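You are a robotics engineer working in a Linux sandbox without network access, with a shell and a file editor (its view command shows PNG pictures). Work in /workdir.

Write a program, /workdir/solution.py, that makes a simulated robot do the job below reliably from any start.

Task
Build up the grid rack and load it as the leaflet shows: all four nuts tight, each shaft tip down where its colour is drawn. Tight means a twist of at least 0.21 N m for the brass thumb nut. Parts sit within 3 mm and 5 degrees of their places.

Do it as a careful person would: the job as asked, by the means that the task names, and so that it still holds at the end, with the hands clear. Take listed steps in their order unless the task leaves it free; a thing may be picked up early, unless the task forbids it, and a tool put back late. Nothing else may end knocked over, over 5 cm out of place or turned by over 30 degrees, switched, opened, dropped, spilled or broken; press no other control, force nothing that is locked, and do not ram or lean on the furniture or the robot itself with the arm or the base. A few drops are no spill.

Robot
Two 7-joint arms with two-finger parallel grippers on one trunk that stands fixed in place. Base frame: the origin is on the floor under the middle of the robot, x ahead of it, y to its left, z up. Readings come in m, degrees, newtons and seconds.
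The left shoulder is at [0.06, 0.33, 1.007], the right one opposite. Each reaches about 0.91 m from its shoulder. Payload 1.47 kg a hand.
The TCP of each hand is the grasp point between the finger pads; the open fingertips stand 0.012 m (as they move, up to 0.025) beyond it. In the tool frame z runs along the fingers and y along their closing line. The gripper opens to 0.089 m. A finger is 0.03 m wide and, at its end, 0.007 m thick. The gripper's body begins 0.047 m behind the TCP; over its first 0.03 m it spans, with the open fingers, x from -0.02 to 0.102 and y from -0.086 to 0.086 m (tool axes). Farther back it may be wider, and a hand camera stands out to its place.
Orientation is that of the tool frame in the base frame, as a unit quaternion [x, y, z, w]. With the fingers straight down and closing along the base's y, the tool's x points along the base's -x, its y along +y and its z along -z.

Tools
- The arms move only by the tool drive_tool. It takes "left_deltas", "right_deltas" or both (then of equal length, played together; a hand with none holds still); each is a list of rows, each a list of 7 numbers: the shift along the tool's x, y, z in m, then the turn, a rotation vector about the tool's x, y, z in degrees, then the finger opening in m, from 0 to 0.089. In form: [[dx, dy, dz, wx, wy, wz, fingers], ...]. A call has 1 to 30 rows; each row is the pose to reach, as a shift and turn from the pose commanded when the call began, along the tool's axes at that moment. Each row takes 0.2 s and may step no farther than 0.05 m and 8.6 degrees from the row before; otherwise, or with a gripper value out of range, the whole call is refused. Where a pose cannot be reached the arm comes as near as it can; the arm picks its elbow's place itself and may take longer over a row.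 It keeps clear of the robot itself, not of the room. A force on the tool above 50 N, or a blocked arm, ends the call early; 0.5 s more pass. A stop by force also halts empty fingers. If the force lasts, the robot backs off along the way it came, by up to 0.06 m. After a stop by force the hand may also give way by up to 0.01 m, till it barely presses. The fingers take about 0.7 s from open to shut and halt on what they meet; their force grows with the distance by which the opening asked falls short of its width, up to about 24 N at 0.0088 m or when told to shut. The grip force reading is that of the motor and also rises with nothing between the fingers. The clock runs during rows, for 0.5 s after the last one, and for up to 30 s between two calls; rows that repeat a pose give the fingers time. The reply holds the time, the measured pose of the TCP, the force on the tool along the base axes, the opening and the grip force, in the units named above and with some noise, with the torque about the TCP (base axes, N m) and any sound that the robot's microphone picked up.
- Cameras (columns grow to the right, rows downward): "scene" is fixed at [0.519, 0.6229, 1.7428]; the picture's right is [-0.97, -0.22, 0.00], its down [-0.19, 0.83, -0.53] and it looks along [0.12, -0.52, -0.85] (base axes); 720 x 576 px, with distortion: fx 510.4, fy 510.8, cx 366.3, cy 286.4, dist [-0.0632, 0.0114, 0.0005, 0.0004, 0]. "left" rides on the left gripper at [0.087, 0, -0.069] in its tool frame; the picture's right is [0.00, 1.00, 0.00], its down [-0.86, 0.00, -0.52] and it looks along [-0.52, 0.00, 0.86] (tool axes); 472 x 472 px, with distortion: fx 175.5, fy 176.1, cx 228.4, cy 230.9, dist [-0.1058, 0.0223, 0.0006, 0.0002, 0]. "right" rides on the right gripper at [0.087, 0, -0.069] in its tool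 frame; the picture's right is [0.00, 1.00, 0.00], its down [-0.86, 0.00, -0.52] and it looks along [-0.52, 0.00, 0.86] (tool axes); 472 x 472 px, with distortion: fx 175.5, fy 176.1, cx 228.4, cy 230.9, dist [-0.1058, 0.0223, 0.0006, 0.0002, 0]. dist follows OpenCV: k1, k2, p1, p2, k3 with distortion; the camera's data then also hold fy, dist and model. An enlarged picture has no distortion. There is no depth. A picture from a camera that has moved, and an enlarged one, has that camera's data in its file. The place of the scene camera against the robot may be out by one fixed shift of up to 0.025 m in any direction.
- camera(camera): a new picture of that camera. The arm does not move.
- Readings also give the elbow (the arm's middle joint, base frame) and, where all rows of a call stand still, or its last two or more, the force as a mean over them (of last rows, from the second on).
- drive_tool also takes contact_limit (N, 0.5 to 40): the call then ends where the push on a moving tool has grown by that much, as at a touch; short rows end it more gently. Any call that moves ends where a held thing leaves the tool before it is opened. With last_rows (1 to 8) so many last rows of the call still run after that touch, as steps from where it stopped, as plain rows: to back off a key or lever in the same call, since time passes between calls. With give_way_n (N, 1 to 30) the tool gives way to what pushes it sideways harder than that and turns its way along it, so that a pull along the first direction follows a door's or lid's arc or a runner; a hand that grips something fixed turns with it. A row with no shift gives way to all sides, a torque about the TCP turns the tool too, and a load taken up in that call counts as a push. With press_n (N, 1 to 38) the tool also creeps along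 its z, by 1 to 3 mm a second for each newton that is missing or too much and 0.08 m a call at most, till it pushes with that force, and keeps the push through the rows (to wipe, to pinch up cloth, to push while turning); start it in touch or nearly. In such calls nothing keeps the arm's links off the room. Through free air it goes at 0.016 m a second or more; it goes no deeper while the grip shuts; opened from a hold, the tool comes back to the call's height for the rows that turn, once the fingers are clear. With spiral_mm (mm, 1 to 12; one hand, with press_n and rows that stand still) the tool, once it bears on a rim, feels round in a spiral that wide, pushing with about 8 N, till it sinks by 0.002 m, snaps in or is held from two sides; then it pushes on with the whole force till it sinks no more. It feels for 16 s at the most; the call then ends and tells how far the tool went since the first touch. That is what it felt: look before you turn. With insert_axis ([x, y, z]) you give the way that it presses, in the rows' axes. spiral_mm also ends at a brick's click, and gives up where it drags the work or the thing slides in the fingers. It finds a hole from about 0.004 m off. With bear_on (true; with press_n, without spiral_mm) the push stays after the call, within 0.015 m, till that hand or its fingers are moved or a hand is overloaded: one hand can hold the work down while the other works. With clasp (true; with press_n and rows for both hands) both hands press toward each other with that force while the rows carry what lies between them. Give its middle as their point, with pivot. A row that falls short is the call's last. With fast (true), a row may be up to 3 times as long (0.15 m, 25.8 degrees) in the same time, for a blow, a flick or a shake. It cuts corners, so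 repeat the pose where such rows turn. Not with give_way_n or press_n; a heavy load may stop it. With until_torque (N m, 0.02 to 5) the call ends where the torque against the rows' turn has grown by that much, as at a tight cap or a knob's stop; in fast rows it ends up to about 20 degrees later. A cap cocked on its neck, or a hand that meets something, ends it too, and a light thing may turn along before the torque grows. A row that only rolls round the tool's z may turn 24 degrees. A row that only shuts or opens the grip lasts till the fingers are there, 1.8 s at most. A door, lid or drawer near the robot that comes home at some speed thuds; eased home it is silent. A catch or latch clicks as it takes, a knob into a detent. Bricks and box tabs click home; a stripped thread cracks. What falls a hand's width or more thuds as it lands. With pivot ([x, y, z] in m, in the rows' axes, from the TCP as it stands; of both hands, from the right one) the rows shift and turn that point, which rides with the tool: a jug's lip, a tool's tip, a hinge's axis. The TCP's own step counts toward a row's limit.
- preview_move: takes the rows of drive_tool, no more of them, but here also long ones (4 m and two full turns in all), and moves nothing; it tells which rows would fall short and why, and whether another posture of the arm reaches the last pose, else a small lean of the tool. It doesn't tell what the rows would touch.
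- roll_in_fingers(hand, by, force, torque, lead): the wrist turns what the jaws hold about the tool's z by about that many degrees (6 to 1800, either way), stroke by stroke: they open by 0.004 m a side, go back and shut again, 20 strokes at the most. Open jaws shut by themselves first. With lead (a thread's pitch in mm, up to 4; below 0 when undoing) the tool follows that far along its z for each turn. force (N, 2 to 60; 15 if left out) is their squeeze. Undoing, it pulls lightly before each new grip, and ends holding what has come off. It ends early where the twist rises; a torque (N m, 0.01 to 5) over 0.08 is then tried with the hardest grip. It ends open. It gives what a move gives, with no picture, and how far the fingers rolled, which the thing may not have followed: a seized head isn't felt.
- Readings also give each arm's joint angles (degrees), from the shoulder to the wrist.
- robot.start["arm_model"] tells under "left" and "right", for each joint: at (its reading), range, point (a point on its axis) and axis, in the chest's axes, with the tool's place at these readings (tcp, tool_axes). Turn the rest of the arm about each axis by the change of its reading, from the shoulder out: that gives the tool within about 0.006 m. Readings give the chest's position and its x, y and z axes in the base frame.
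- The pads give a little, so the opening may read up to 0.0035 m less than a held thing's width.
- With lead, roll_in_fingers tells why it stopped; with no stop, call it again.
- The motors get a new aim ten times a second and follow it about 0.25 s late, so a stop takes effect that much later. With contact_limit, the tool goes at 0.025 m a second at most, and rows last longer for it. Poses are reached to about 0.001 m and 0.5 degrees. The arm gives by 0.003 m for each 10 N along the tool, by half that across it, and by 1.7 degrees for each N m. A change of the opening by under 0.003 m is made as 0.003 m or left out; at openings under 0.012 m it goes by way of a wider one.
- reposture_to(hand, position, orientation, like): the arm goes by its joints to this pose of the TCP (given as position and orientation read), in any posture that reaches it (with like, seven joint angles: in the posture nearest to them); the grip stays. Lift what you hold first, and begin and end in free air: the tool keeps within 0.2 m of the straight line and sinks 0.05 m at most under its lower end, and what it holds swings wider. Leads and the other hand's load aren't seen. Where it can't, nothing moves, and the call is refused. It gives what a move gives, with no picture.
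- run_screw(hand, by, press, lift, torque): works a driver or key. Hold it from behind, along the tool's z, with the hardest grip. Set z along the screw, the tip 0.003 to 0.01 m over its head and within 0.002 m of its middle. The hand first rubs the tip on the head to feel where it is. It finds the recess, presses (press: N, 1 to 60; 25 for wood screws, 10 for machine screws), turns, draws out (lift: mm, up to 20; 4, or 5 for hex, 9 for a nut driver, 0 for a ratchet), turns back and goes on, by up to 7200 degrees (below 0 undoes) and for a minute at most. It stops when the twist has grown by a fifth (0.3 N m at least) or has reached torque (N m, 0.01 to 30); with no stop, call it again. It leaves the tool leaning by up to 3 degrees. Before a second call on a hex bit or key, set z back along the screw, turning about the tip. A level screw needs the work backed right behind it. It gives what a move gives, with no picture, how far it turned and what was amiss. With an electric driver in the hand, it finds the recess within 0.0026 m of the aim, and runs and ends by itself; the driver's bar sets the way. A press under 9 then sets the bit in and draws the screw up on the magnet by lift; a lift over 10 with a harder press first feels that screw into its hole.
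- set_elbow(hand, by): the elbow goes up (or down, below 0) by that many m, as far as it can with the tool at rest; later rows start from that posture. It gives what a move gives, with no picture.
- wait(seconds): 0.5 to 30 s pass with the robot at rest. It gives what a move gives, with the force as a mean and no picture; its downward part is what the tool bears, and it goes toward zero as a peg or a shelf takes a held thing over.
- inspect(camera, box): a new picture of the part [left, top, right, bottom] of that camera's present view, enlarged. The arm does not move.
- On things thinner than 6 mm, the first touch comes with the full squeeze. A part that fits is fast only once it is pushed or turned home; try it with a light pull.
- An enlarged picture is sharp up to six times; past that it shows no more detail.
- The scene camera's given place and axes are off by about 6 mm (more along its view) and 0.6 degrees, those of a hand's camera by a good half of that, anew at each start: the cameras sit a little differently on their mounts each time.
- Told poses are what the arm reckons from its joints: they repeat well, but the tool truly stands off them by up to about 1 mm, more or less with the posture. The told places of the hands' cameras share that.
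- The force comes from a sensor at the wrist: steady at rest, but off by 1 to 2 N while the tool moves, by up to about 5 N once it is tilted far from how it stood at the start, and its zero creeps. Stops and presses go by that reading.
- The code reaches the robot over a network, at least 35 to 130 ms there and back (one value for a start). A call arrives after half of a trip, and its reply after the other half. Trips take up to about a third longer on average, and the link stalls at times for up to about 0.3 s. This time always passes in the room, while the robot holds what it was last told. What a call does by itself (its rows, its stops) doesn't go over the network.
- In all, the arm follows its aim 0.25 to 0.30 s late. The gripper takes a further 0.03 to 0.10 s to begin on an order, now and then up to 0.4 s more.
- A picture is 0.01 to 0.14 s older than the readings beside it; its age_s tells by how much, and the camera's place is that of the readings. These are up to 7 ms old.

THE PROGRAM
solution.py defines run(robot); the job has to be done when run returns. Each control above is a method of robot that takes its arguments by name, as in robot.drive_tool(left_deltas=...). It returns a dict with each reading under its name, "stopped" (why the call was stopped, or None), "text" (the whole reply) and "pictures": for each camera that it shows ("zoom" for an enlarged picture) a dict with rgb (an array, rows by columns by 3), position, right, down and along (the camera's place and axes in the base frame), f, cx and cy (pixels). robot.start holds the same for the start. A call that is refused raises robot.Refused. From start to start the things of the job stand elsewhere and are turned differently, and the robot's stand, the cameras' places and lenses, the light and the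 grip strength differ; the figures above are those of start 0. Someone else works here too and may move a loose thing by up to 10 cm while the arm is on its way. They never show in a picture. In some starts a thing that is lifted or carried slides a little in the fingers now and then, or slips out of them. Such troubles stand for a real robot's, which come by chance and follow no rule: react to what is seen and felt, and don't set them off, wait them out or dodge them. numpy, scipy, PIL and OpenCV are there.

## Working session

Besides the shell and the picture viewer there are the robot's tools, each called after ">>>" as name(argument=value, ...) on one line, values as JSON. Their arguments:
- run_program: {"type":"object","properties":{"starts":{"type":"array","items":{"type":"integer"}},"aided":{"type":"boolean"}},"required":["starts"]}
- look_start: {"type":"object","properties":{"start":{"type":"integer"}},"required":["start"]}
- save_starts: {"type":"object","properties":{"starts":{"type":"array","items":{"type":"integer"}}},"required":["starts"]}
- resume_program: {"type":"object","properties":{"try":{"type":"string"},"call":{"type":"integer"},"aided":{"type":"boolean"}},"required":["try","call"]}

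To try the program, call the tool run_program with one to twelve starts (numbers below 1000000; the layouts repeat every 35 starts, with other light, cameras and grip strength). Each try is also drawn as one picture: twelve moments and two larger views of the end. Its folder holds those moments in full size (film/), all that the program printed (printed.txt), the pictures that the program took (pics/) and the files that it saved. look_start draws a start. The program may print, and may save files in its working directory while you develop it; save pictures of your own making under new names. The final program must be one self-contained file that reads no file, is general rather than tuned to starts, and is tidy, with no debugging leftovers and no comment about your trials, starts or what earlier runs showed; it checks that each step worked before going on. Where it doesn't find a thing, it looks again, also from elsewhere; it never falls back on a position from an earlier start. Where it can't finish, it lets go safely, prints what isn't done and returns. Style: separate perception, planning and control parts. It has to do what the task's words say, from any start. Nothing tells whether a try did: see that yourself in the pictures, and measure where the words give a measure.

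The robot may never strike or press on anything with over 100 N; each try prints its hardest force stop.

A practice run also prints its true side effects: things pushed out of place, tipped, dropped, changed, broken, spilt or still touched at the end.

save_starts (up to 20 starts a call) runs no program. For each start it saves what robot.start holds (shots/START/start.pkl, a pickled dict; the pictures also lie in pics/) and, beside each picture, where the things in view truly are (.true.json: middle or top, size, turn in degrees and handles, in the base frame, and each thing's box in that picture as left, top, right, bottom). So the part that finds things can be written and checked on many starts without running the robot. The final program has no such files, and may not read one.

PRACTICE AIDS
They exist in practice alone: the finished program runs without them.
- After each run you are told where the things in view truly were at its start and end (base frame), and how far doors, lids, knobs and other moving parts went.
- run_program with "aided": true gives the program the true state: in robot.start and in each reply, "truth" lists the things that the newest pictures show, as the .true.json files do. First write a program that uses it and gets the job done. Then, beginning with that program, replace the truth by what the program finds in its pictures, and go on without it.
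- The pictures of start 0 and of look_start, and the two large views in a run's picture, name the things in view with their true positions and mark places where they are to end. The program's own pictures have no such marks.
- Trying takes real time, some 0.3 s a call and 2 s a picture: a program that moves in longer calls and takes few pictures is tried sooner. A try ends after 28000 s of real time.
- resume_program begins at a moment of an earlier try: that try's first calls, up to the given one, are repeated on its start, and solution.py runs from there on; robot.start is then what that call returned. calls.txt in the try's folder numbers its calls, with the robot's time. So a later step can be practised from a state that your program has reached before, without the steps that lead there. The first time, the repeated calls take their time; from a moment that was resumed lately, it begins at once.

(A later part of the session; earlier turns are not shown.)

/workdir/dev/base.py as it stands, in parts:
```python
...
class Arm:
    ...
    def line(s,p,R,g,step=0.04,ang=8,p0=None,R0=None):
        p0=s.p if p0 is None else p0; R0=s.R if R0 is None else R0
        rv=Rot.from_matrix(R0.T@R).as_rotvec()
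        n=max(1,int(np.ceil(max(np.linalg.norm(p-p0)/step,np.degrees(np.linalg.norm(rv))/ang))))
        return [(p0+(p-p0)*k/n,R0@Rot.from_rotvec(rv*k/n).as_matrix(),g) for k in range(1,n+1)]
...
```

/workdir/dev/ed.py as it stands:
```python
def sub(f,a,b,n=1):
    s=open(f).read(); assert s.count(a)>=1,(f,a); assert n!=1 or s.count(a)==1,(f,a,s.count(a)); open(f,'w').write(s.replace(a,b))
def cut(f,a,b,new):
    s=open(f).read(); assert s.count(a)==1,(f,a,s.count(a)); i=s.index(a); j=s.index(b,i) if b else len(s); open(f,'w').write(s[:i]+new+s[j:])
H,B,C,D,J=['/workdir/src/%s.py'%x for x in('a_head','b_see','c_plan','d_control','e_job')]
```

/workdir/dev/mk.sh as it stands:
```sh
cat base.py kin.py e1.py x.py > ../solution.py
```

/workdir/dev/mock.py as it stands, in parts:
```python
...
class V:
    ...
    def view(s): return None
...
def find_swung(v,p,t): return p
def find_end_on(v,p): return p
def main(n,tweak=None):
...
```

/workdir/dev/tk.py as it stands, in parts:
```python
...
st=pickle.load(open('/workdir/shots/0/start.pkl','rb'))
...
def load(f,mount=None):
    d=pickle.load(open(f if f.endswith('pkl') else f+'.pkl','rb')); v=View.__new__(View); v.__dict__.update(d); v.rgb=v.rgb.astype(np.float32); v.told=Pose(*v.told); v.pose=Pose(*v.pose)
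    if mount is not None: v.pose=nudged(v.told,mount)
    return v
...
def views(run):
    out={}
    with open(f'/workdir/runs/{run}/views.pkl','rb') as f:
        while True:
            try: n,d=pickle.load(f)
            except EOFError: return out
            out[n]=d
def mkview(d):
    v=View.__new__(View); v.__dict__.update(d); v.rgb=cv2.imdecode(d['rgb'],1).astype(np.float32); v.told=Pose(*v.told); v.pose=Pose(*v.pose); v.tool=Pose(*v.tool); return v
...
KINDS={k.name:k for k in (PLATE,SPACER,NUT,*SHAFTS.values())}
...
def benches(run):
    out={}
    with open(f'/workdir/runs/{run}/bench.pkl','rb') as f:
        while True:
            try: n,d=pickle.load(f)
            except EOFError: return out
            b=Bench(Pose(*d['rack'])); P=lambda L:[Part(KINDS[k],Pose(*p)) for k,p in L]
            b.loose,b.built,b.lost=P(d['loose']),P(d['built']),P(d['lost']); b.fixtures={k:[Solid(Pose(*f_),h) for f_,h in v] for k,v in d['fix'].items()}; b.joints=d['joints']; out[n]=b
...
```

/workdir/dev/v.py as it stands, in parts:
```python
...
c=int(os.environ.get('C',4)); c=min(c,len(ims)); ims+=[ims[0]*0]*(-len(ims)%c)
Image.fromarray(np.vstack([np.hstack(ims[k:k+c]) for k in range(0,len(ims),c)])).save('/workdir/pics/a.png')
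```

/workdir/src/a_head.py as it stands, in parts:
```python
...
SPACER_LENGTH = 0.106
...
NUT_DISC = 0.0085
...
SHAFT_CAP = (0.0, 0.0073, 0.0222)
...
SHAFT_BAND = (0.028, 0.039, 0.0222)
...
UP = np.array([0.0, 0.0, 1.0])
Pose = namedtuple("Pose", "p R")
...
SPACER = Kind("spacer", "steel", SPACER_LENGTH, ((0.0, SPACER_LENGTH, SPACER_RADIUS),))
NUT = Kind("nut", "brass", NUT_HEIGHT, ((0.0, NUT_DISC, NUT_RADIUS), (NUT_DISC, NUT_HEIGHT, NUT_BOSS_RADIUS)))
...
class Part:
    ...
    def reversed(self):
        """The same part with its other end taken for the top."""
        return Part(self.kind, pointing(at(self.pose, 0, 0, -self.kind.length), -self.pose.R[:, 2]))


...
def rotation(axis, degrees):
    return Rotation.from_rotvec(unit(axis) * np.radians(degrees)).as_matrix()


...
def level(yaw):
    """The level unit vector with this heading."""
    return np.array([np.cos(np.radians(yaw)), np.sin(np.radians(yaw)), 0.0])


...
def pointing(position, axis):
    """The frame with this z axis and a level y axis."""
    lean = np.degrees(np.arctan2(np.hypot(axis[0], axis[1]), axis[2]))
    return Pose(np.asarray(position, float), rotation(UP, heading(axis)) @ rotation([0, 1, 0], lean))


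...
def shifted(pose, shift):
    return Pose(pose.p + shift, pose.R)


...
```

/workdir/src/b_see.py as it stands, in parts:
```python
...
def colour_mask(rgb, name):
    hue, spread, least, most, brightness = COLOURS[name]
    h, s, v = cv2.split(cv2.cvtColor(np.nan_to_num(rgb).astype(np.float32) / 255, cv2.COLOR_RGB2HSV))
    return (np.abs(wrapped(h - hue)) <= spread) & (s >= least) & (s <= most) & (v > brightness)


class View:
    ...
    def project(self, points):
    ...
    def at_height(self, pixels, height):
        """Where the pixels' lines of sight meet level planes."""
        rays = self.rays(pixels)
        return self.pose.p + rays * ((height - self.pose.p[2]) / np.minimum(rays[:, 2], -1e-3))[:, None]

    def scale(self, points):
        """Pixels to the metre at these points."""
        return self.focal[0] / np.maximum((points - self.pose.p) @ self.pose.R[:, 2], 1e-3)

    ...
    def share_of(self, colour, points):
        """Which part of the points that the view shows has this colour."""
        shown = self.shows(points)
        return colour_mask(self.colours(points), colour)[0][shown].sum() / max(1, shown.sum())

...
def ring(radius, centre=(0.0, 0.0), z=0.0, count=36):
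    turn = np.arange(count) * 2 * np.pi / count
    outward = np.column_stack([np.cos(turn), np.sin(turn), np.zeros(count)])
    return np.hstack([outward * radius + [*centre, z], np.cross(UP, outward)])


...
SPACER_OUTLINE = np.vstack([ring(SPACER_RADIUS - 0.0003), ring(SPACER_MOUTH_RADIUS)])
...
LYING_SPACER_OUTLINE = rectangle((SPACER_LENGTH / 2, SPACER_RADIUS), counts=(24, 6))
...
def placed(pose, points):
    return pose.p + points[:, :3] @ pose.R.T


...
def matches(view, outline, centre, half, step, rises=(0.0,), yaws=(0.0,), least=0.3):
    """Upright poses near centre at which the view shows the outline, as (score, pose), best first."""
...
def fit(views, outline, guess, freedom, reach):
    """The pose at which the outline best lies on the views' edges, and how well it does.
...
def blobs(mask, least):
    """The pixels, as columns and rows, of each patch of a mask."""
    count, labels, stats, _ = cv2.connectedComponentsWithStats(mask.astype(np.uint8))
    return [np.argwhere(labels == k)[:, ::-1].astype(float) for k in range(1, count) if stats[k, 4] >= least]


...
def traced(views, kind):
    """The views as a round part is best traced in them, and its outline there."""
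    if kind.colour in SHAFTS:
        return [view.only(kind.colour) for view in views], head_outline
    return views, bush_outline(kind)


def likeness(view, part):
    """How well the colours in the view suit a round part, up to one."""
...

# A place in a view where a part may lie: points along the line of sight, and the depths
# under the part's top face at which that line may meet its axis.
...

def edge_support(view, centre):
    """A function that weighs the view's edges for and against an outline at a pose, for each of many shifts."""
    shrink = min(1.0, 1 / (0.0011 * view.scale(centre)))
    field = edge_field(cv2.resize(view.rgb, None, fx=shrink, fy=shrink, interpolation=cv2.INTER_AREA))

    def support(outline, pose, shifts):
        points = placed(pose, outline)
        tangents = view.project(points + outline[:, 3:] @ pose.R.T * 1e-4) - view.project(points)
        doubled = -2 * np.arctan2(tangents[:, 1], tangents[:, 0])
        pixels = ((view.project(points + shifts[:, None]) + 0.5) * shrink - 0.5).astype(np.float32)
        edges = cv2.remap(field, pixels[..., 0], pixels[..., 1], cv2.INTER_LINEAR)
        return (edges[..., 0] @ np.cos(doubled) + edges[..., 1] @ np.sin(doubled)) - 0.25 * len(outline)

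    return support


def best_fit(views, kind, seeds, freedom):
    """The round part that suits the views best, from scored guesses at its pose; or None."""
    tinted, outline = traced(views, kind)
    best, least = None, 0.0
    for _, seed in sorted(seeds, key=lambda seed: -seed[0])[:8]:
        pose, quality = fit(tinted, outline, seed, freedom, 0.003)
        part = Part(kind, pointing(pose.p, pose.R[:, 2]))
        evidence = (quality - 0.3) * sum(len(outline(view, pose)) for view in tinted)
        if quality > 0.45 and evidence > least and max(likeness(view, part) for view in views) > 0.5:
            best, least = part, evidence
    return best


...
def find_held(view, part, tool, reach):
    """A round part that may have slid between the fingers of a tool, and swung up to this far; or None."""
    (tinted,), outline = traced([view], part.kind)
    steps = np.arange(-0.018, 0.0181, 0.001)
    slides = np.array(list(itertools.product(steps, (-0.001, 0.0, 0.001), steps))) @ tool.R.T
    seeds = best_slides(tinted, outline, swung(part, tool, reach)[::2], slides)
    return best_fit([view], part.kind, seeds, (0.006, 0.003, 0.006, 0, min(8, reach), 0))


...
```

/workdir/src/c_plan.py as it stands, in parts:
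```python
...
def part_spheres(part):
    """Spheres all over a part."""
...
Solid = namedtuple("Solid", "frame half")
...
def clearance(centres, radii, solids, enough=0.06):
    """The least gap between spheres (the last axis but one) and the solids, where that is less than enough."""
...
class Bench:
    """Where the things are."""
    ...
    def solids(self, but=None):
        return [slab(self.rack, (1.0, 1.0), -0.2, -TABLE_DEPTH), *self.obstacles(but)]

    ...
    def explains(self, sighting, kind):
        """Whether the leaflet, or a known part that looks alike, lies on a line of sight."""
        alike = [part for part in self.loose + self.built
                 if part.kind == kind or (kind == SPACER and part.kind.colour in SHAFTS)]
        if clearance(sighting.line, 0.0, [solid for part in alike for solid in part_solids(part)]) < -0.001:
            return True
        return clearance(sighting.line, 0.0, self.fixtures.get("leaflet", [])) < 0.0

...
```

```bash
cd /workdir; cat > dev/ex.py <<'E'
# dataset of examine calls with three views
exec(open('/workdir/dev/tk.py').read())
def cases(run):
    V=views(run); Bs=benches(run); out=[]; cur=[]; kind=None; n=0
    for l in open(f'/workdir/runs/{run}/log.txt'):
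        m=re.match(r'#(\d+) ',l)
        if m:
            n=int(m[1])
            if 'inspect' in l[:20] or 'camera' in l[:14]: cur.append(n)
        if l.startswith('== seek'): kind=KINDS[re.match(r'== seek \[([a-z ]+?) \[',l)[1]]; cur=[]; b=Bs[max(k for k in Bs if k<=n)]
        if l.startswith('>> examine'):
            m=re.search(r'\[([-\d.,]+)\] ax\[([-\d.,e]+)\]',l); res=None if not m else (np.array(eval(m[1]))/1e3,np.array(eval(m[2])))
            T={}
            for k in cur:
                for t in V[k]['truth']:
                    if (kind.name.split()[0] in t['name']): T[tuple(t['centre'])]=t
            known=[p for p in b.loose+b.built if p.kind==kind]
            new=[t for t in T.values() if all(np.linalg.norm(p.middle-t['centre'])>.015 for p in known)]
            out.append(dict(run=run,n=cur,kind=kind,bench=b,res=res,new=new,V=[V[k] for k in cur])); cur=[]
    return out
if __name__=='__main__':
    import sys
    ALL=[]
    for run in sys.argv[1:]:
        for c in cases(run):
            c0=c['V'][0]['args']; near=[t for t in c['new'] if c0 and np.linalg.norm((np.array(t['centre'])-c0[0])[:2])<.2 and t['centre'][2]>.7]
            if c['res'] is None and not near and len(c['n'])<3: continue
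            b=c['bench']; c['bench']=dict(rack=tuple(b.rack),loose=[(p.kind.name,tuple(p.pose)) for p in b.loose],built=[(p.kind.name,tuple(p.pose)) for p in b.built],fix={k:[(tuple(s.frame),s.half) for s in v] for k,v in b.fixtures.items()}); c['kind']=c['kind'].name; c['near']=near; ALL.append(c)
    pickle.dump(ALL,open('/workdir/dev/examines.pkl','wb')); print(len(ALL))
    import collections; st=collections.Counter()
    for i,c in enumerate(ALL):
        t=c['near'] and min(c['near'],key=lambda t:np.linalg.norm(np.array(t['centre'])-(c['res'][0] if c['res'] else 0)))
        if c['res'] is None: tag='miss' if t else 'none-ok'
        elif not t: tag='ghost'
        else:
            e=np.linalg.norm(c['res'][0]-t['centre']); tl=np.degrees(np.arccos(c['res'][1][2])); tag='ok' if e<.004 and min(abs(tl-t['tilt']),abs(180-tl-t['tilt']) if c['kind']!='nut' else 99)<8 else 'off'
        st[c['kind'][-5:],tag]+=1
        if tag not in('ok','none-ok') and c['kind']!='nut': print(i,c['run'][9:],c['n'][0],len(c['n']),c['kind'][:5],tag,c['res'] and (c['res'][0].round(3).tolist(),c['res'][1].round(2).tolist()),t and (t['centre'],t['tilt'],t['yaw']))
    print(sorted(st.items()))
E
python3 dev/ex.py $(cd runs; ls -d 029_*) | sed 's/, /,/g'
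```

```text
167
0 106 59 3 space off ([0.608,0.239,0.843],[0.35,0.49,0.8]) ([0.691,0.201,0.776],90,-82.0)
1 106 74 3 space off ([0.694,0.201,0.782],[0.98,0.13,0.17]) ([0.691,0.201,0.776],90,-82.0)
2 106 93 3 space miss None ([0.694,0.188,0.776],90,97.0)
3 106 101 3 space off ([0.696,0.187,0.772],[0.98,0.17,0.06]) ([0.694,0.188,0.776],90,97.0)
7 106 266 3 space off ([0.656,0.14,0.793],[-0.1,0.05,0.99]) ([0.651,0.142,0.793],0,-110.0)
32 113 935 3 space miss None ([0.573,0.112,0.751],90,156.0)
33 113 946 3 space miss None ([0.573,0.112,0.751],90,156.0)
34 113 955 3 space miss None ([0.573,0.112,0.751],90,156.0)
41 113 1026 3 space ghost ([0.648,-0.546,0.761],[-1.0,-0.01,0.06]) []
44 113 1588 1 blue  miss None ([0.729,-0.266,0.785],65,15.0)
52 113 1953 3 red s off ([0.62,-0.193,0.754],[-0.96,0.24,0.16]) ([0.621,-0.193,0.76],86,76.0)
67 117 231 3 space ghost ([0.649,-0.447,0.759],[-1.0,-0.01,0.05]) []
68 117 361 2 grid  ghost ([0.71,0.14,0.861],[-0.13,-0.39,0.91]) []
69 117 367 2 grid  off ([0.692,0.074,0.843],[-0.08,-0.13,0.99]) ([0.693,0.079,0.842],27,-103.0)
70 117 378 2 grid  off ([0.692,0.076,0.849],[-0.06,-0.32,0.95]) ([0.693,0.079,0.842],26,-103.0)
76 44 587 3 blue  miss None ([0.729,-0.129,0.835],0,120.0)
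85 53 277 3 space miss None ([0.555,0.019,0.751],90,-124.0)
86 53 286 3 space miss None ([0.555,0.019,0.751],90,-124.0)
87 53 295 3 space ghost ([0.577,-0.027,0.789],[-0.26,-0.3,0.92]) []
88 53 312 3 space miss None ([0.555,0.019,0.751],90,-124.0)
89 53 321 3 space miss None ([0.555,0.019,0.751],90,-124.0)
90 53 332 3 space ghost ([0.576,-0.021,0.784],[-0.24,-0.28,0.93]) []
91 53 354 3 space miss None ([0.555,0.019,0.751],90,-124.0)
92 53 363 3 space miss None ([0.555,0.019,0.751],90,-124.0)
93 53 372 3 space ghost ([0.576,-0.024,0.786],[-0.25,-0.29,0.92]) []
94 53 394 3 space miss None ([0.555,0.019,0.751],90,-124.0)
95 53 403 3 space miss None ([0.555,0.019,0.751],90,-124.0)
96 53 414 3 space ghost ([0.576,-0.029,0.796],[-0.25,-0.29,0.92]) []
97 53 439 3 space miss None ([0.555,0.019,0.751],90,-124.0)
98 53 450 3 space miss None ([0.555,0.019,0.751],90,-124.0)
105 53 517 3 space ghost ([1.007,-0.702,0.75],[0.97,0.16,0.16]) []
112 72 63 3 space miss None ([0.58,0.226,0.754],93,53.0)
113 72 71 3 space off ([0.581,0.228,0.758],[0.81,-0.58,0.1]) ([0.58,0.226,0.754],93,53.0)
115 72 142 3 space miss None ([0.663,0.371,0.776],90,-84.0)
116 72 150 3 space miss None ([0.663,0.371,0.776],90,-84.0)
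117 72 160 3 space miss None ([0.663,0.371,0.776],90,-84.0)
124 72 219 3 space ghost ([0.644,-0.408,0.795],[0.84,-0.1,0.53]) []
126 72 249 3 space ghost ([0.644,-0.408,0.794],[0.85,-0.1,0.52]) []
128 72 279 3 space ghost ([0.652,-0.445,0.761],[-1.0,0.01,0.08]) []
130 72 348 2 grid  off ([0.674,0.077,0.871],[0.14,0.26,0.95]) ([0.673,0.071,0.856],27,-112.0)
131 72 354 2 grid  off ([0.674,0.073,0.867],[0.09,0.3,0.95]) ([0.673,0.071,0.856],27,-112.0)
132 72 360 2 grid  off ([0.673,0.074,0.866],[0.1,0.3,0.95]) ([0.673,0.071,0.856],27,-112.0)
134 75 170 2 grid  off ([0.72,0.025,0.778],[-0.01,-0.06,1.0]) ([0.71,0.251,0.83],39,-92.0)
137 76 187 3 space miss None ([0.557,0.23,0.751],90,-70.0)
138 76 195 3 space miss None ([0.557,0.23,0.751],90,-70.0)
139 76 205 3 space miss None ([0.557,0.23,0.751],90,-70.0)
141 76 226 3 space ghost ([0.739,0.205,0.811],[-1.0,-0.0,0.06]) []
142 76 248 3 space miss None ([0.557,0.23,0.751],90,-70.0)
143 76 256 3 space ghost ([0.738,0.205,0.813],[-1.0,-0.03,0.07]) []
144 76 278 3 space off ([0.57,0.227,0.758],[-0.84,-0.46,0.29]) ([0.557,0.23,0.751],90,-70.0)
150 76 1000 1 blue  miss None ([0.734,0.109,0.94],62,146.0)
151 76 1002 1 blue  miss None ([0.734,0.109,0.94],62,146.0)
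152 76 1004 3 blue  miss None ([0.699,0.09,0.907],52,134.0)
154 85 137 3 space miss None ([0.576,0.291,0.755],86,88.0)
155 85 145 3 space miss None ([0.576,0.291,0.755],86,88.0)
156 85 155 3 space miss None ([0.576,0.291,0.755],86,88.0)
157 85 165 3 space ghost ([0.751,0.253,0.812],[-1.0,-0.01,0.0]) []
162 85 448 3 red s off ([0.656,-0.089,0.786],[1.0,0.0,-0.02]) ([0.658,-0.09,0.78],90,-90.0)
163 85 544 1 blue  miss None ([0.949,0.143,0.759],83,-4.0)
164 85 546 1 blue  miss None ([0.949,0.143,0.759],83,-4.0)
165 85 554 3 blue  ghost ([0.952,0.143,0.756],[0.24,0.96,0.12]) []
166 85 580 3 red s off ([0.743,-0.042,0.767],[0.97,-0.23,0.03]) ([0.744,-0.043,0.762],87,75.0)
[(('nut','off'),7),(('nut','ok'),14),(('pacer','ghost'),13),(('pacer','miss'),25),(('pacer','none-ok'),30),(('pacer','off'),6),(('pacer','ok'),25),(('plate','ghost'),1),(('plate','off'),6),(('plate','ok'),10),(('shaft','ghost'),1),(('shaft','miss'),7),(('shaft','none-ok'),1),(('shaft','off'),3),(('shaft','ok'),18)]
```

```bash
cd /workdir; cat > dev/exl.py <<'E'
exec(open('/workdir/dev/tk.py').read())
EX=pickle.load(open('/workdir/dev/examines.pkl','rb'))
def exbench(c):
    d=c['bench']; b=Bench(Pose(*d['rack'])); P=lambda L:[Part(KINDS[k],Pose(*p)) for k,p in L]
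    b.loose,b.built=P(d['loose']),P(d['built']); b.fixtures={k:[Solid(Pose(*f_),h) for f_,h in v] for k,v in d['fix'].items()}; return b
def crops(ids,W=200,r=.085,cols=6):
    T=[]
    for i in ids:
        c=EX[i]; ctr=np.array(c['near'][0]['centre']) if c['near'] else c['res'][0]
        for d in (c['V']+c['V'][-1:]*2)[:3]:
            v=mkview(d); px=v.project(ctr); h=r*v.scale(ctr)
            im=cv2.warpAffine(v.rgb.clip(0,255).astype(np.uint8),np.array([[W/2/h,0,W/2-px[0]*W/2/h],[0,W/2/h,W/2-px[1]*W/2/h]]),(W,W),flags=cv2.INTER_CUBIC)
            cv2.putText(im,str(i),(2,12),0,.45,(255,255,0)); T.append(im)
    T+=[T[0]*0]*(-len(T)%cols); Image.fromarray(np.vstack([np.hstack(T[k:k+cols]) for k in range(0,len(T),cols)])).save('/workdir/pics/a.png')
if __name__=='__main__':
    import sys; crops(list(map(int,sys.argv[1:])))
E
python3 dev/exl.py 2 32 85 112 115 137 154 41 141 76
```

```text
(no output)
```

View /workdir/pics/a.png

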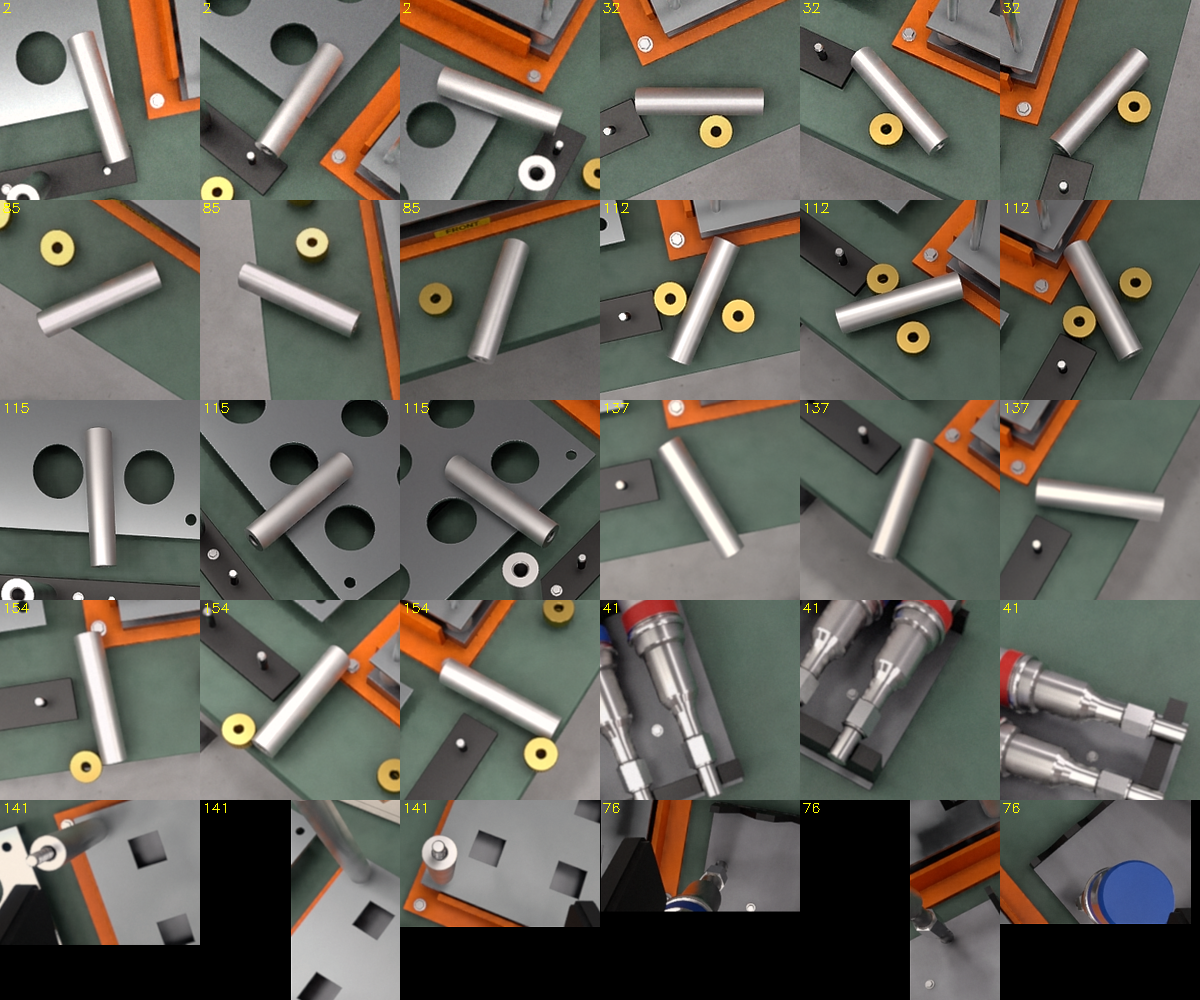

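```bash
cd /workdir; cat > /tmp/e.py <<'E'
exec(open('/workdir/dev/ed.py').read())
cut(B,"# A place in a view where a part may lie","def edge_support",'''# A place in a view where a part may lie: points along the line of sight, the depths under
# the part's top face at which that line may meet its axis, and the ways that axis may point.
Sighting = namedtuple("Sighting", "line depths axes")


def directions(count):
    """Unit vectors spread evenly over all sides, from straight up to straight down."""
    return [level(137.508 * k) * np.sqrt(1 - z * z) + UP * z for k, z in enumerate(np.linspace(1, -1, count))]


def sight_line(view, pixel, table):
    heights = table + np.arange(0.003, 0.235, 0.003)
    return view.at_height(np.tile(pixel, (len(heights), 1)), heights)


def spacer_sightings(view, centre, radius, table):
    """Where a view may show a spacer: as a bar from its side, or as a ring from above."""
    floor, half, found = np.append(centre[:2], table), (radius, radius), []
    for score, pose in matches(view, LYING_SPACER_OUTLINE, floor, half, 0.002, (0.015, 0.045), np.arange(0, 180, 3), 0.4)[:24]:
        normal = np.cross(pose.p - view.pose.p, pose.R[:, 0])
        axes = [rotation(normal, pitch) @ pose.R[:, 0] for pitch in range(-60, 61, 4)]
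        found.append((score, Sighting(sight_line(view, view.project(pose.p), table), (SPACER_LENGTH / 2,), axes)))
    for score, pose in matches(view, SPACER_OUTLINE, floor, half, 0.0015, (0.08, 0.11, 0.145), least=0.45)[:24]:
        if view.share_of("steel", placed(pose, ring(0.0083))) > 0.6:
            found.append((score, Sighting(sight_line(view, view.project(pose.p), table), (0.0,), directions(1000)[:80])))
    kept = []
    for _, sighting in sorted(found, key=lambda entry: -entry[0]):
        if all(other.depths != sighting.depths or np.linalg.norm(other.line[0] - sighting.line[0]) > 0.006 for other in kept):
            kept.append(sighting)
    return kept


def sightings(view, kind, centre, radius, table):
    """Where a view may show a round part, however it lies; the likeliest first."""
    if kind == SPACER:
        return spacer_sightings(view, centre, radius, table)
    depths = (NUT_DISC / 2,) if kind == NUT else (np.mean(SHAFT_BAND[:2]), np.mean(SHAFT_CAP[:2]))
    return [Sighting(sight_line(view, patch.mean(0), table), depths, directions(200))
            for patch in sorted(blobs(colour_mask(view.rgb, kind.colour), 20), key=len, reverse=True)
            if 0.015 < np.ptp(view.at_height(patch, table), axis=0).max() < 0.15]


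''')
cut(B,"def best_fit(views","def find_end_on",'''def best_fits(views, kind, seeds, freedom):
    """The round parts that suit the views, from guesses at the pose; the best first."""
    tinted, outline = traced(views, kind)
    found = []
    for seed in seeds:
        pose, quality = fit(tinted, outline, seed, freedom, 0.003)
        part = Part(kind, pointing(pose.p, pose.R[:, 2]))
        if quality > 0.45 and max(likeness(view, part) for view in views) > 0.5:
            found.append((quality, part))
    return sorted(found, key=lambda entry: -entry[0])


def leading(seeds, count):
    return [pose for _, pose in sorted(seeds, key=lambda seed: -seed[0])[:count]]


def measure(views, kind, sighting, table):
    """The round parts, lying in any way, that views from several sides may show at a sighting, as (quality, part)."""
    tinted, outline = traced(views, kind)
    centre = sighting.line[len(sighting.line) // 5]
    supports = [edge_support(view, centre) for view in tinted]

    def best_shift(pose, shifts):
        score = sum(support(outline(view, pose), pose, shifts) for view, support in zip(tinted, supports))
        score[pose.p[2] + shifts[:, 2] - max(0.0, pose.R[2, 2]) * kind.length < table - 0.005] = -np.inf
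        return score.max(), shifted(pose, shifts[score.argmax()])

    seeds = [best_shift(pointing(centre + axis * depth, axis), sighting.line - centre)
             for axis, depth in itertools.product(sighting.axes, sighting.depths)]
    if kind == NUT:
        seeds = leading(seeds[:len(seeds) // 2], 2) + leading(seeds[len(seeds) // 2:], 2)
    else:
        slides = np.arange(-0.025, 0.0251, 0.001)
        seeds = leading([best_shift(pose, np.outer(slides, pose.R[:, 2])) for pose in leading(seeds, 8)], 3)
    return [(quality, part.reversed() if kind == SPACER and part.lean > 90 else part)
            for quality, part in best_fits(views, kind, seeds, (0.008, 0.008, 0.012, 20, 20, 0))]


''')
sub(B,"    return best_fit([view], part.kind, seeds, (0.006, 0.003, 0.006, 0, min(8, reach), 0))","""    found = best_fits([view], part.kind, leading(seeds, 4), (0.006, 0.003, 0.006, 0, min(8, reach), 0))
    return found[0][1] if found else None""")
E
python3 /tmp/e.py; cat > dev/t13.py <<'E'
import sys; __name__='x'
exec(open('/workdir/dev/exl.py').read())
def run_case(i,verbose=True):
    c=EX[i]; kind=KINDS[c['kind']]; b=exbench(c); V=[mkview(d) for d in c['V']]; ctr,rad=c['V'][0]['args']; t0=time.time()
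    T=c['near'] and c['near'][0]; out=[]
    S=[s for s in sightings(V[0],kind,ctr,rad,b.table) if not b.explains(s,kind)]; t1=time.time()
    for k,s in enumerate(S[:5]):
        for q,p in measure(V,kind,s,b.table):
            sp=part_spheres(p); g=clearance(sp[:,:3],sp[:,3],b.solids()); e=min([np.linalg.norm(p.middle-t['centre']) for t in c['near']],default=1)
            out.append((q,'%d q%.2f e%.0f l%.0f g%.0f'%(k,q,e*1e3,p.lean,g*1e3)))
    dist=[min(np.linalg.norm(s.line-T['centre'],axis=1).min() for s in [s]) for s in S] if T else []
    print(i,kind.name[:4],T and T['tilt'],'S%d'%len(S),'first',next((k for k,d in enumerate(dist) if d<.03),None),'|',' ; '.join(t for _,t in sorted(out,reverse=True)[:3]),'%.0f+%.0fs'%(t1-t0,time.time()-t1),flush=True)
for a in sys.argv[1:]:
    for i in ([k for k,c in enumerate(EX) if a in c['kind'] and len(c['V'])==3] if not a.isdigit() else [int(a)]): run_case(i)
E
export OMP_NUM_THREADS=1 OPENBLAS_NUM_THREADS=1; (python3 dev/t13.py 0 1 2 7 32 85 112 115 137 154 41 141 67 124 157 105 > /tmp/a & python3 dev/t13.py nut >/tmp/b; wait; cat /tmp/a /tmp/b)
```

```text
0 spac 90 S18 first 4 | 4 q0.81 e2 l89 g-3 ; 4 q0.80 e2 l89 g-3 ; 4 q0.63 e6 l84 g-7 2+6s
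1 spac 90 S17 first 3 | 3 q0.80 e3 l89 g-3 ; 3 q0.80 e3 l89 g-3 ; 3 q0.79 e3 l89 g-3 2+6s
2 spac 90 S17 first 0 | 0 q0.79 e1 l90 g-2 ; 0 q0.79 e1 l90 g-2 ; 2 q0.51 e7 l90 g5 2+6s
7 spac 0 S20 first 0 | 0 q0.47 e5 l5 g-1 ; 4 q0.46 e118 l90 g-12 2+7s
32 spac 90 S19 first 2 | 2 q0.81 e1 l90 g-5 ; 2 q0.81 e1 l90 g-5 ; 2 q0.81 e1 l90 g-5 2+6s
85 spac 90 S14 first 0 | 0 q0.73 e2 l89 g-2 ; 0 q0.73 e2 l89 g-2 ; 0 q0.72 e2 l89 g-2 2+6s
112 spac 93 S14 first 0 | 0 q0.84 e2 l87 g-3 ; 0 q0.84 e2 l87 g-3 ; 0 q0.84 e2 l87 g-3 2+6s
115 spac 90 S20 first 1 | 4 q0.71 e1 l90 g-1 ; 1 q0.56 e8 l84 g-9 ; 4 q0.52 e7 l84 g-11 2+6s
137 spac 90 S19 first 1 | 1 q0.71 e3 l90 g-1 ; 1 q0.62 e2 l90 g-0 ; 1 q0.58 e2 l89 g-0 2+7s
154 spac 86 S19 first 0 | 0 q0.67 e4 l83 g-5 ; 0 q0.66 e4 l83 g-5 ; 0 q0.55 e4 l89 g4 2+6s
41 spac [] S7 first None | 0 q0.51 e1000 l89 g-11 ; 2 q0.45 e1000 l71 g-26 1+2s
141 spac [] S6 first None |  1+2s
67 spac [] S11 first None | 0 q0.48 e1000 l70 g-12 1+2s
124 spac [] S7 first None | 0 q0.46 e1000 l81 g-12 1+2s
157 spac [] S12 first None | 1 q0.50 e1000 l89 g13 ; 1 q0.49 e1000 l89 g13 ; 1 q0.47 e1000 l89 g13 1+2s
105 spac [] S3 first None |  1+1s
16 nut 3 S1 first 0 | 0 q0.75 e1 l5 g-1 ; 0 q0.67 e3 l14 g-3 ; 0 q0.48 e6 l175 g4 0+2s
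17 nut 3 S1 first 0 | 0 q0.70 e2 l5 g-1 ; 0 q0.61 e4 l14 g-3 ; 0 q0.49 e6 l175 g4 0+2s
18 nut 38 S1 first 0 | 0 q0.74 e1 l36 g-1 ; 0 q0.47 e3 l170 g2 0+2s
42 nut 0 S1 first 0 | 0 q0.64 e2 l2 g0 ; 0 q0.63 e2 l1 g0 ; 0 q0.59 e5 l174 g4 0+2s
43 nut 0 S1 first 0 | 0 q0.89 e1 l1 g1 ; 0 q0.88 e1 l1 g1 ; 0 q0.55 e6 l178 g5 0+2s
55 nut 0 S1 first 0 | 0 q0.73 e1 l1 g-1 ; 0 q0.73 e1 l1 g-1 ; 0 q0.52 e5 l179 g4 0+2s
56 nut 90 S1 first 0 | 0 q0.48 e9 l62 g-7 ; 0 q0.46 e11 l20 g-6 0+2s
73 nut 0 S2 first 0 | 1 q0.80 e127 l116 g-12 ; 1 q0.70 e131 l59 g-14 ; 0 q0.62 e0 l2 g1 0+4s
75 nut 0 S1 first 0 | 0 q0.70 e2 l3 g-0 ; 0 q0.68 e2 l3 g-0 ; 0 q0.58 e6 l177 g4 0+2s
78 nut 3 S1 first 0 | 0 q0.69 e2 l5 g-0 ; 0 q0.58 e4 l14 g-2 ; 0 q0.48 e6 l177 g5 0+2s
79 nut 3 S1 first 0 | 0 q0.66 e2 l5 g0 ; 0 q0.61 e4 l14 g-2 0+2s
80 nut 0 S1 first 0 | 0 q0.88 e2 l1 g-0 ; 0 q0.81 e3 l5 g-1 ; 0 q0.55 e7 l178 g4 0+2s
81 nut 0 S1 first 0 | 0 q0.87 e2 l1 g0 ; 0 q0.81 e3 l5 g-1 ; 0 q0.55 e7 l178 g4 0+2s
82 nut 3 S1 first 0 | 0 q0.69 e2 l6 g-0 ; 0 q0.58 e4 l14 g0 ; 0 q0.48 e7 l174 g4 0+2s
106 nut 0 S1 first 0 | 0 q0.86 e2 l0 g1 ; 0 q0.79 e3 l5 g1 ; 0 q0.63 e7 l177 g5 0+2s
107 nut 0 S1 first 0 | 0 q0.76 e1 l2 g0 ; 0 q0.76 e1 l2 g0 ; 0 q0.50 e7 l180 g5 0+2s
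109 nut 0 S1 first 0 | 0 q0.62 e2 l4 g-1 ; 0 q0.60 e1 l3 g-1 ; 0 q0.58 e7 l177 g4 0+2s
145 nut 0 S1 first 0 | 0 q0.62 e1 l4 g1 ; 0 q0.62 e5 l173 g4 ; 0 q0.61 e5 l175 g5 0+2s
146 nut 90 S2 first 0 | 1 q0.69 e130 l113 g-10 ; 1 q0.64 e126 l118 g-11 ; 1 q0.60 e130 l59 g-14 0+5s
147 nut 180 S1 first 0 | 0 q0.63 e5 l2 g-3 ; 0 q0.61 e1 l178 g1 ; 0 q0.60 e1 l178 g1 0+2s
161 nut 180 S1 first 0 | 0 q0.76 e2 l1 g-3 ; 0 q0.75 e2 l1 g-3 ; 0 q0.70 e5 l179 g1 0+2s
```

```bash
cd /workdir; wc src/*; cat src/mk.sh; cat src/a_head.py
```

```text
      0       0       0 src/__pycache__
    214     875    6866 src/a_head.py
    650    4166   33368 src/b_see.py
    757    5075   40230 src/c_plan.py
    241    1156   11733 src/d_control.py
    716    3965   37416 src/e_job.py
      3      24     172 src/mk.sh
   2581   15261  129785 total
cd /workdir/src
if [ -n "$1" ]; then cat [a-f]_*.py ../dev/dbg.py ../dev/$1 > ../solution.py; else cat [a-f]_*.py > ../solution.py; fi
python3 -m py_compile ../solution.py
"""Builds the grid rack and loads it as the leaflet shows.

The file has four parts: perception (pictures to places), planning (places to
tool poses and arm postures), control (poses to robot calls) and the job.
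Lengths are in metres, angles in degrees, forces in newtons.
"""
import contextlib
import copy
import functools
import itertools
from collections import namedtuple
from dataclasses import dataclass

import cv2
import numpy as np
from scipy.ndimage import maximum_filter1d
from scipy.optimize import least_squares
from scipy.sparse import csr_matrix
from scipy.sparse.csgraph import dijkstra
from scipy.spatial import cKDTree
from scipy.spatial.transform import Rotation

# ---------------------------------------------------------------------------
# Sizes of the parts. The rack's frame has its origin in the middle of the
# lower plate's top face, x toward the back row and y to the left.
# ---------------------------------------------------------------------------
PLATE_HALF = (0.090, 0.135)
PLATE_THICKNESS = 0.003
PLATE_STAND_HEIGHT = 0.022
CELLS = [(i * 0.0413, j * 0.0792) for i in (1, -1) for j in (-1, 0, 1)]
CORNERS = [(i * 0.074, j * 0.119) for i in (1, -1) for j in (-1, 1)]
SQUARE_HALF = 0.0143
CELL_RADIUS = 0.0223
CORNER_HOLE_RADIUS = 0.0052
NEST_HALF = (0.100, 0.165)
NEST_DEPTH = 0.037
TABLE_DEPTH = 0.040
TABLE_FRONT = -0.22
STUD_RADIUS = 0.004
STUD_TOP_RADIUS = 0.0032
STUD_HEIGHT = 0.126
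SPACER_RADIUS = 0.0113
SPACER_MOUTH_RADIUS = 0.0055
SPACER_BORE_RADIUS = 0.0045
SPACER_LENGTH = 0.106
SPACER_STAND_HEIGHT = 0.006
DECK_HEIGHT = SPACER_LENGTH + PLATE_THICKNESS
NUT_RADIUS = 0.014
NUT_BORE_RADIUS = 0.0049
NUT_DISC = 0.0085
NUT_BOSS_RADIUS = 0.0075
NUT_HEIGHT = 0.015
SHAFT_LENGTH = 0.180
HEAD_RADIUS = 0.022
HEAD_LENGTH = 0.049
BODY_RADIUS = 0.016
# A part's frame has its origin in the middle of its top face and z pointing out of it.
# A round stretch is given by two depths under that face and a radius.
SHAFT_CAP = (0.0, 0.0073, 0.0222)
SHAFT_WAIST = (0.010, 0.025, 0.0196)
SHAFT_BAND = (0.028, 0.039, 0.0222)
SHAFT_BODY = (0.060, 0.095, 0.0158)
SHAFT_NECK = (0.108, 0.129, 0.009)
SHAFT_TIP = (0.154, 0.180, 0.007)
# The leaflet's board leans back; its view from above is drawn to scale.
LEAFLET_SLANT = 60.0
LEAFLET_HALF = (0.152, 0.212)
LEAFLET_MIDDLE_FROM_MAP = (0.087, 0.151)
MAP_HEIGHT = 0.060
MAP_SCALE = 0.277

# The hand, in the tool frame.
FINGER_HALF_WIDTH = 0.015
FINGER_THICKNESS = 0.007
FULL_OPENING = 0.089
CAMERA_IN_TOOL = np.array([0.087, 0.0, -0.069])

SIDES = ("left", "right")
UP = np.array([0.0, 0.0, 1.0])

Pose = namedtuple("Pose", "p R")
Kind = namedtuple("Kind", "name colour length stretches")

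PLATE = Kind("grid plate", "steel", PLATE_THICKNESS, ())
SPACER = Kind("spacer", "steel", SPACER_LENGTH, ((0.0, SPACER_LENGTH, SPACER_RADIUS),))
NUT = Kind("nut", "brass", NUT_HEIGHT, ((0.0, NUT_DISC, NUT_RADIUS), (NUT_DISC, NUT_HEIGHT, NUT_BOSS_RADIUS)))
SHAFTS = {colour: Kind(f"{colour} shaft", colour, SHAFT_LENGTH,
                       ((0.0, 0.060, HEAD_RADIUS), SHAFT_BODY, (0.095, 0.154, 0.013), SHAFT_TIP))
          for colour in ("red", "blue")}


@dataclass(eq=False)
class Part:
    kind: Kind
    pose: Pose

    @property
    def middle(self):
        return at(self.pose, 0, 0, -self.kind.length / 2)

    @property
    def lean(self):
        return np.degrees(np.arccos(np.clip(self.pose.R[2, 2], -1, 1)))

    def reversed(self):
        """The same part with its other end taken for the top."""
        return Part(self.kind, pointing(at(self.pose, 0, 0, -self.kind.length), -self.pose.R[:, 2]))


class Failure(Exception):
    """A step could not be done."""


def opposite(side):
    return SIDES[1 - SIDES.index(side)]


def unit(vector):
    vector = np.asarray(vector, float)
    return vector / np.linalg.norm(vector)


def rotation(axis, degrees):
    return Rotation.from_rotvec(unit(axis) * np.radians(degrees)).as_matrix()


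def heading(vector):
    return np.degrees(np.arctan2(vector[1], vector[0]))


def level(yaw):
    """The level unit vector with this heading."""
    return np.array([np.cos(np.radians(yaw)), np.sin(np.radians(yaw)), 0.0])


def wrapped(degrees, period=360.0):
    return (degrees + period / 2) % period - period / 2


def angle_between(first, second):
    return np.degrees(Rotation.from_matrix(first.T @ second).magnitude())


def upright(position, yaw):
    return Pose(np.asarray(position, float), rotation(UP, yaw))


def pointing(position, axis):
    """The frame with this z axis and a level y axis."""
    lean = np.degrees(np.arctan2(np.hypot(axis[0], axis[1]), axis[2]))
    return Pose(np.asarray(position, float), rotation(UP, heading(axis)) @ rotation([0, 1, 0], lean))


def at(frame, x, y, z=0.0):
    """A point of a frame, in base coordinates."""
    return frame.p + frame.R @ np.array([x, y, z])


def shifted(pose, shift):
    return Pose(pose.p + shift, pose.R)


def turned(pose, centre, axis, degrees):
    turn = rotation(axis, degrees)
    return Pose(centre + turn @ (pose.p - centre), turn @ pose.R)


def nudged(pose, change):
    """A pose after a shift and a rotation vector (radians) in its own axes."""
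    return Pose(pose.p + pose.R @ change[:3], pose.R @ cv2.Rodrigues(np.array(change[3:6], float))[0])


def compose(first, second):
    return Pose(first.p + second.p @ first.R.T, first.R @ second.R)


def inverse(pose):
    return Pose(-pose.R.T @ pose.p, pose.R.T)


def stacked(poses):
    """Many poses as one, for the functions that work on many at once."""
    return Pose(np.array([pose.p for pose in poses]), np.array([pose.R for pose in poses]))


def among(many, index):
    return Pose(many.p[index], many.R[index])


def blend(start, end, share):
    turn = Rotation.from_matrix(start.R.T @ end.R).as_rotvec()
    return Pose(start.p + (end.p - start.p) * share, start.R @ Rotation.from_rotvec(turn * share).as_matrix())


def between(start, end, step, angle):
    """Poses that lead from start to end in even steps, without the start."""
    count = max(1, np.linalg.norm(end.p - start.p) / step, angle_between(start.R, end.R) / angle)
    return [blend(start, end, share) for share in np.linspace(0, 1, int(np.ceil(count)) + 1)[1:]]


def along(poses, step, angle):
    """The way through the poses in even steps, without the first pose."""
    return [pose for a, b in zip(poses, poses[1:]) for pose in between(a, b, step, angle)]


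def nearest_on(way, pose):
    """The pose on a way that lies nearest to the given one."""
    vectors = np.array([[*each.p, *0.1 * each.R.ravel()] for each in (*way, pose)])
    spans, offsets = np.diff(vectors[:-1], axis=0), vectors[-1] - vectors[:-2]
    shares = np.clip((spans * offsets).sum(1) / ((spans ** 2).sum(1) + 1e-12), 0, 1)
    k = np.linalg.norm(offsets - spans * shares[:, None], axis=1).argmin()
    return blend(way[k], way[k + 1], shares[k])

wc: src/__pycache__: Is a directory
```

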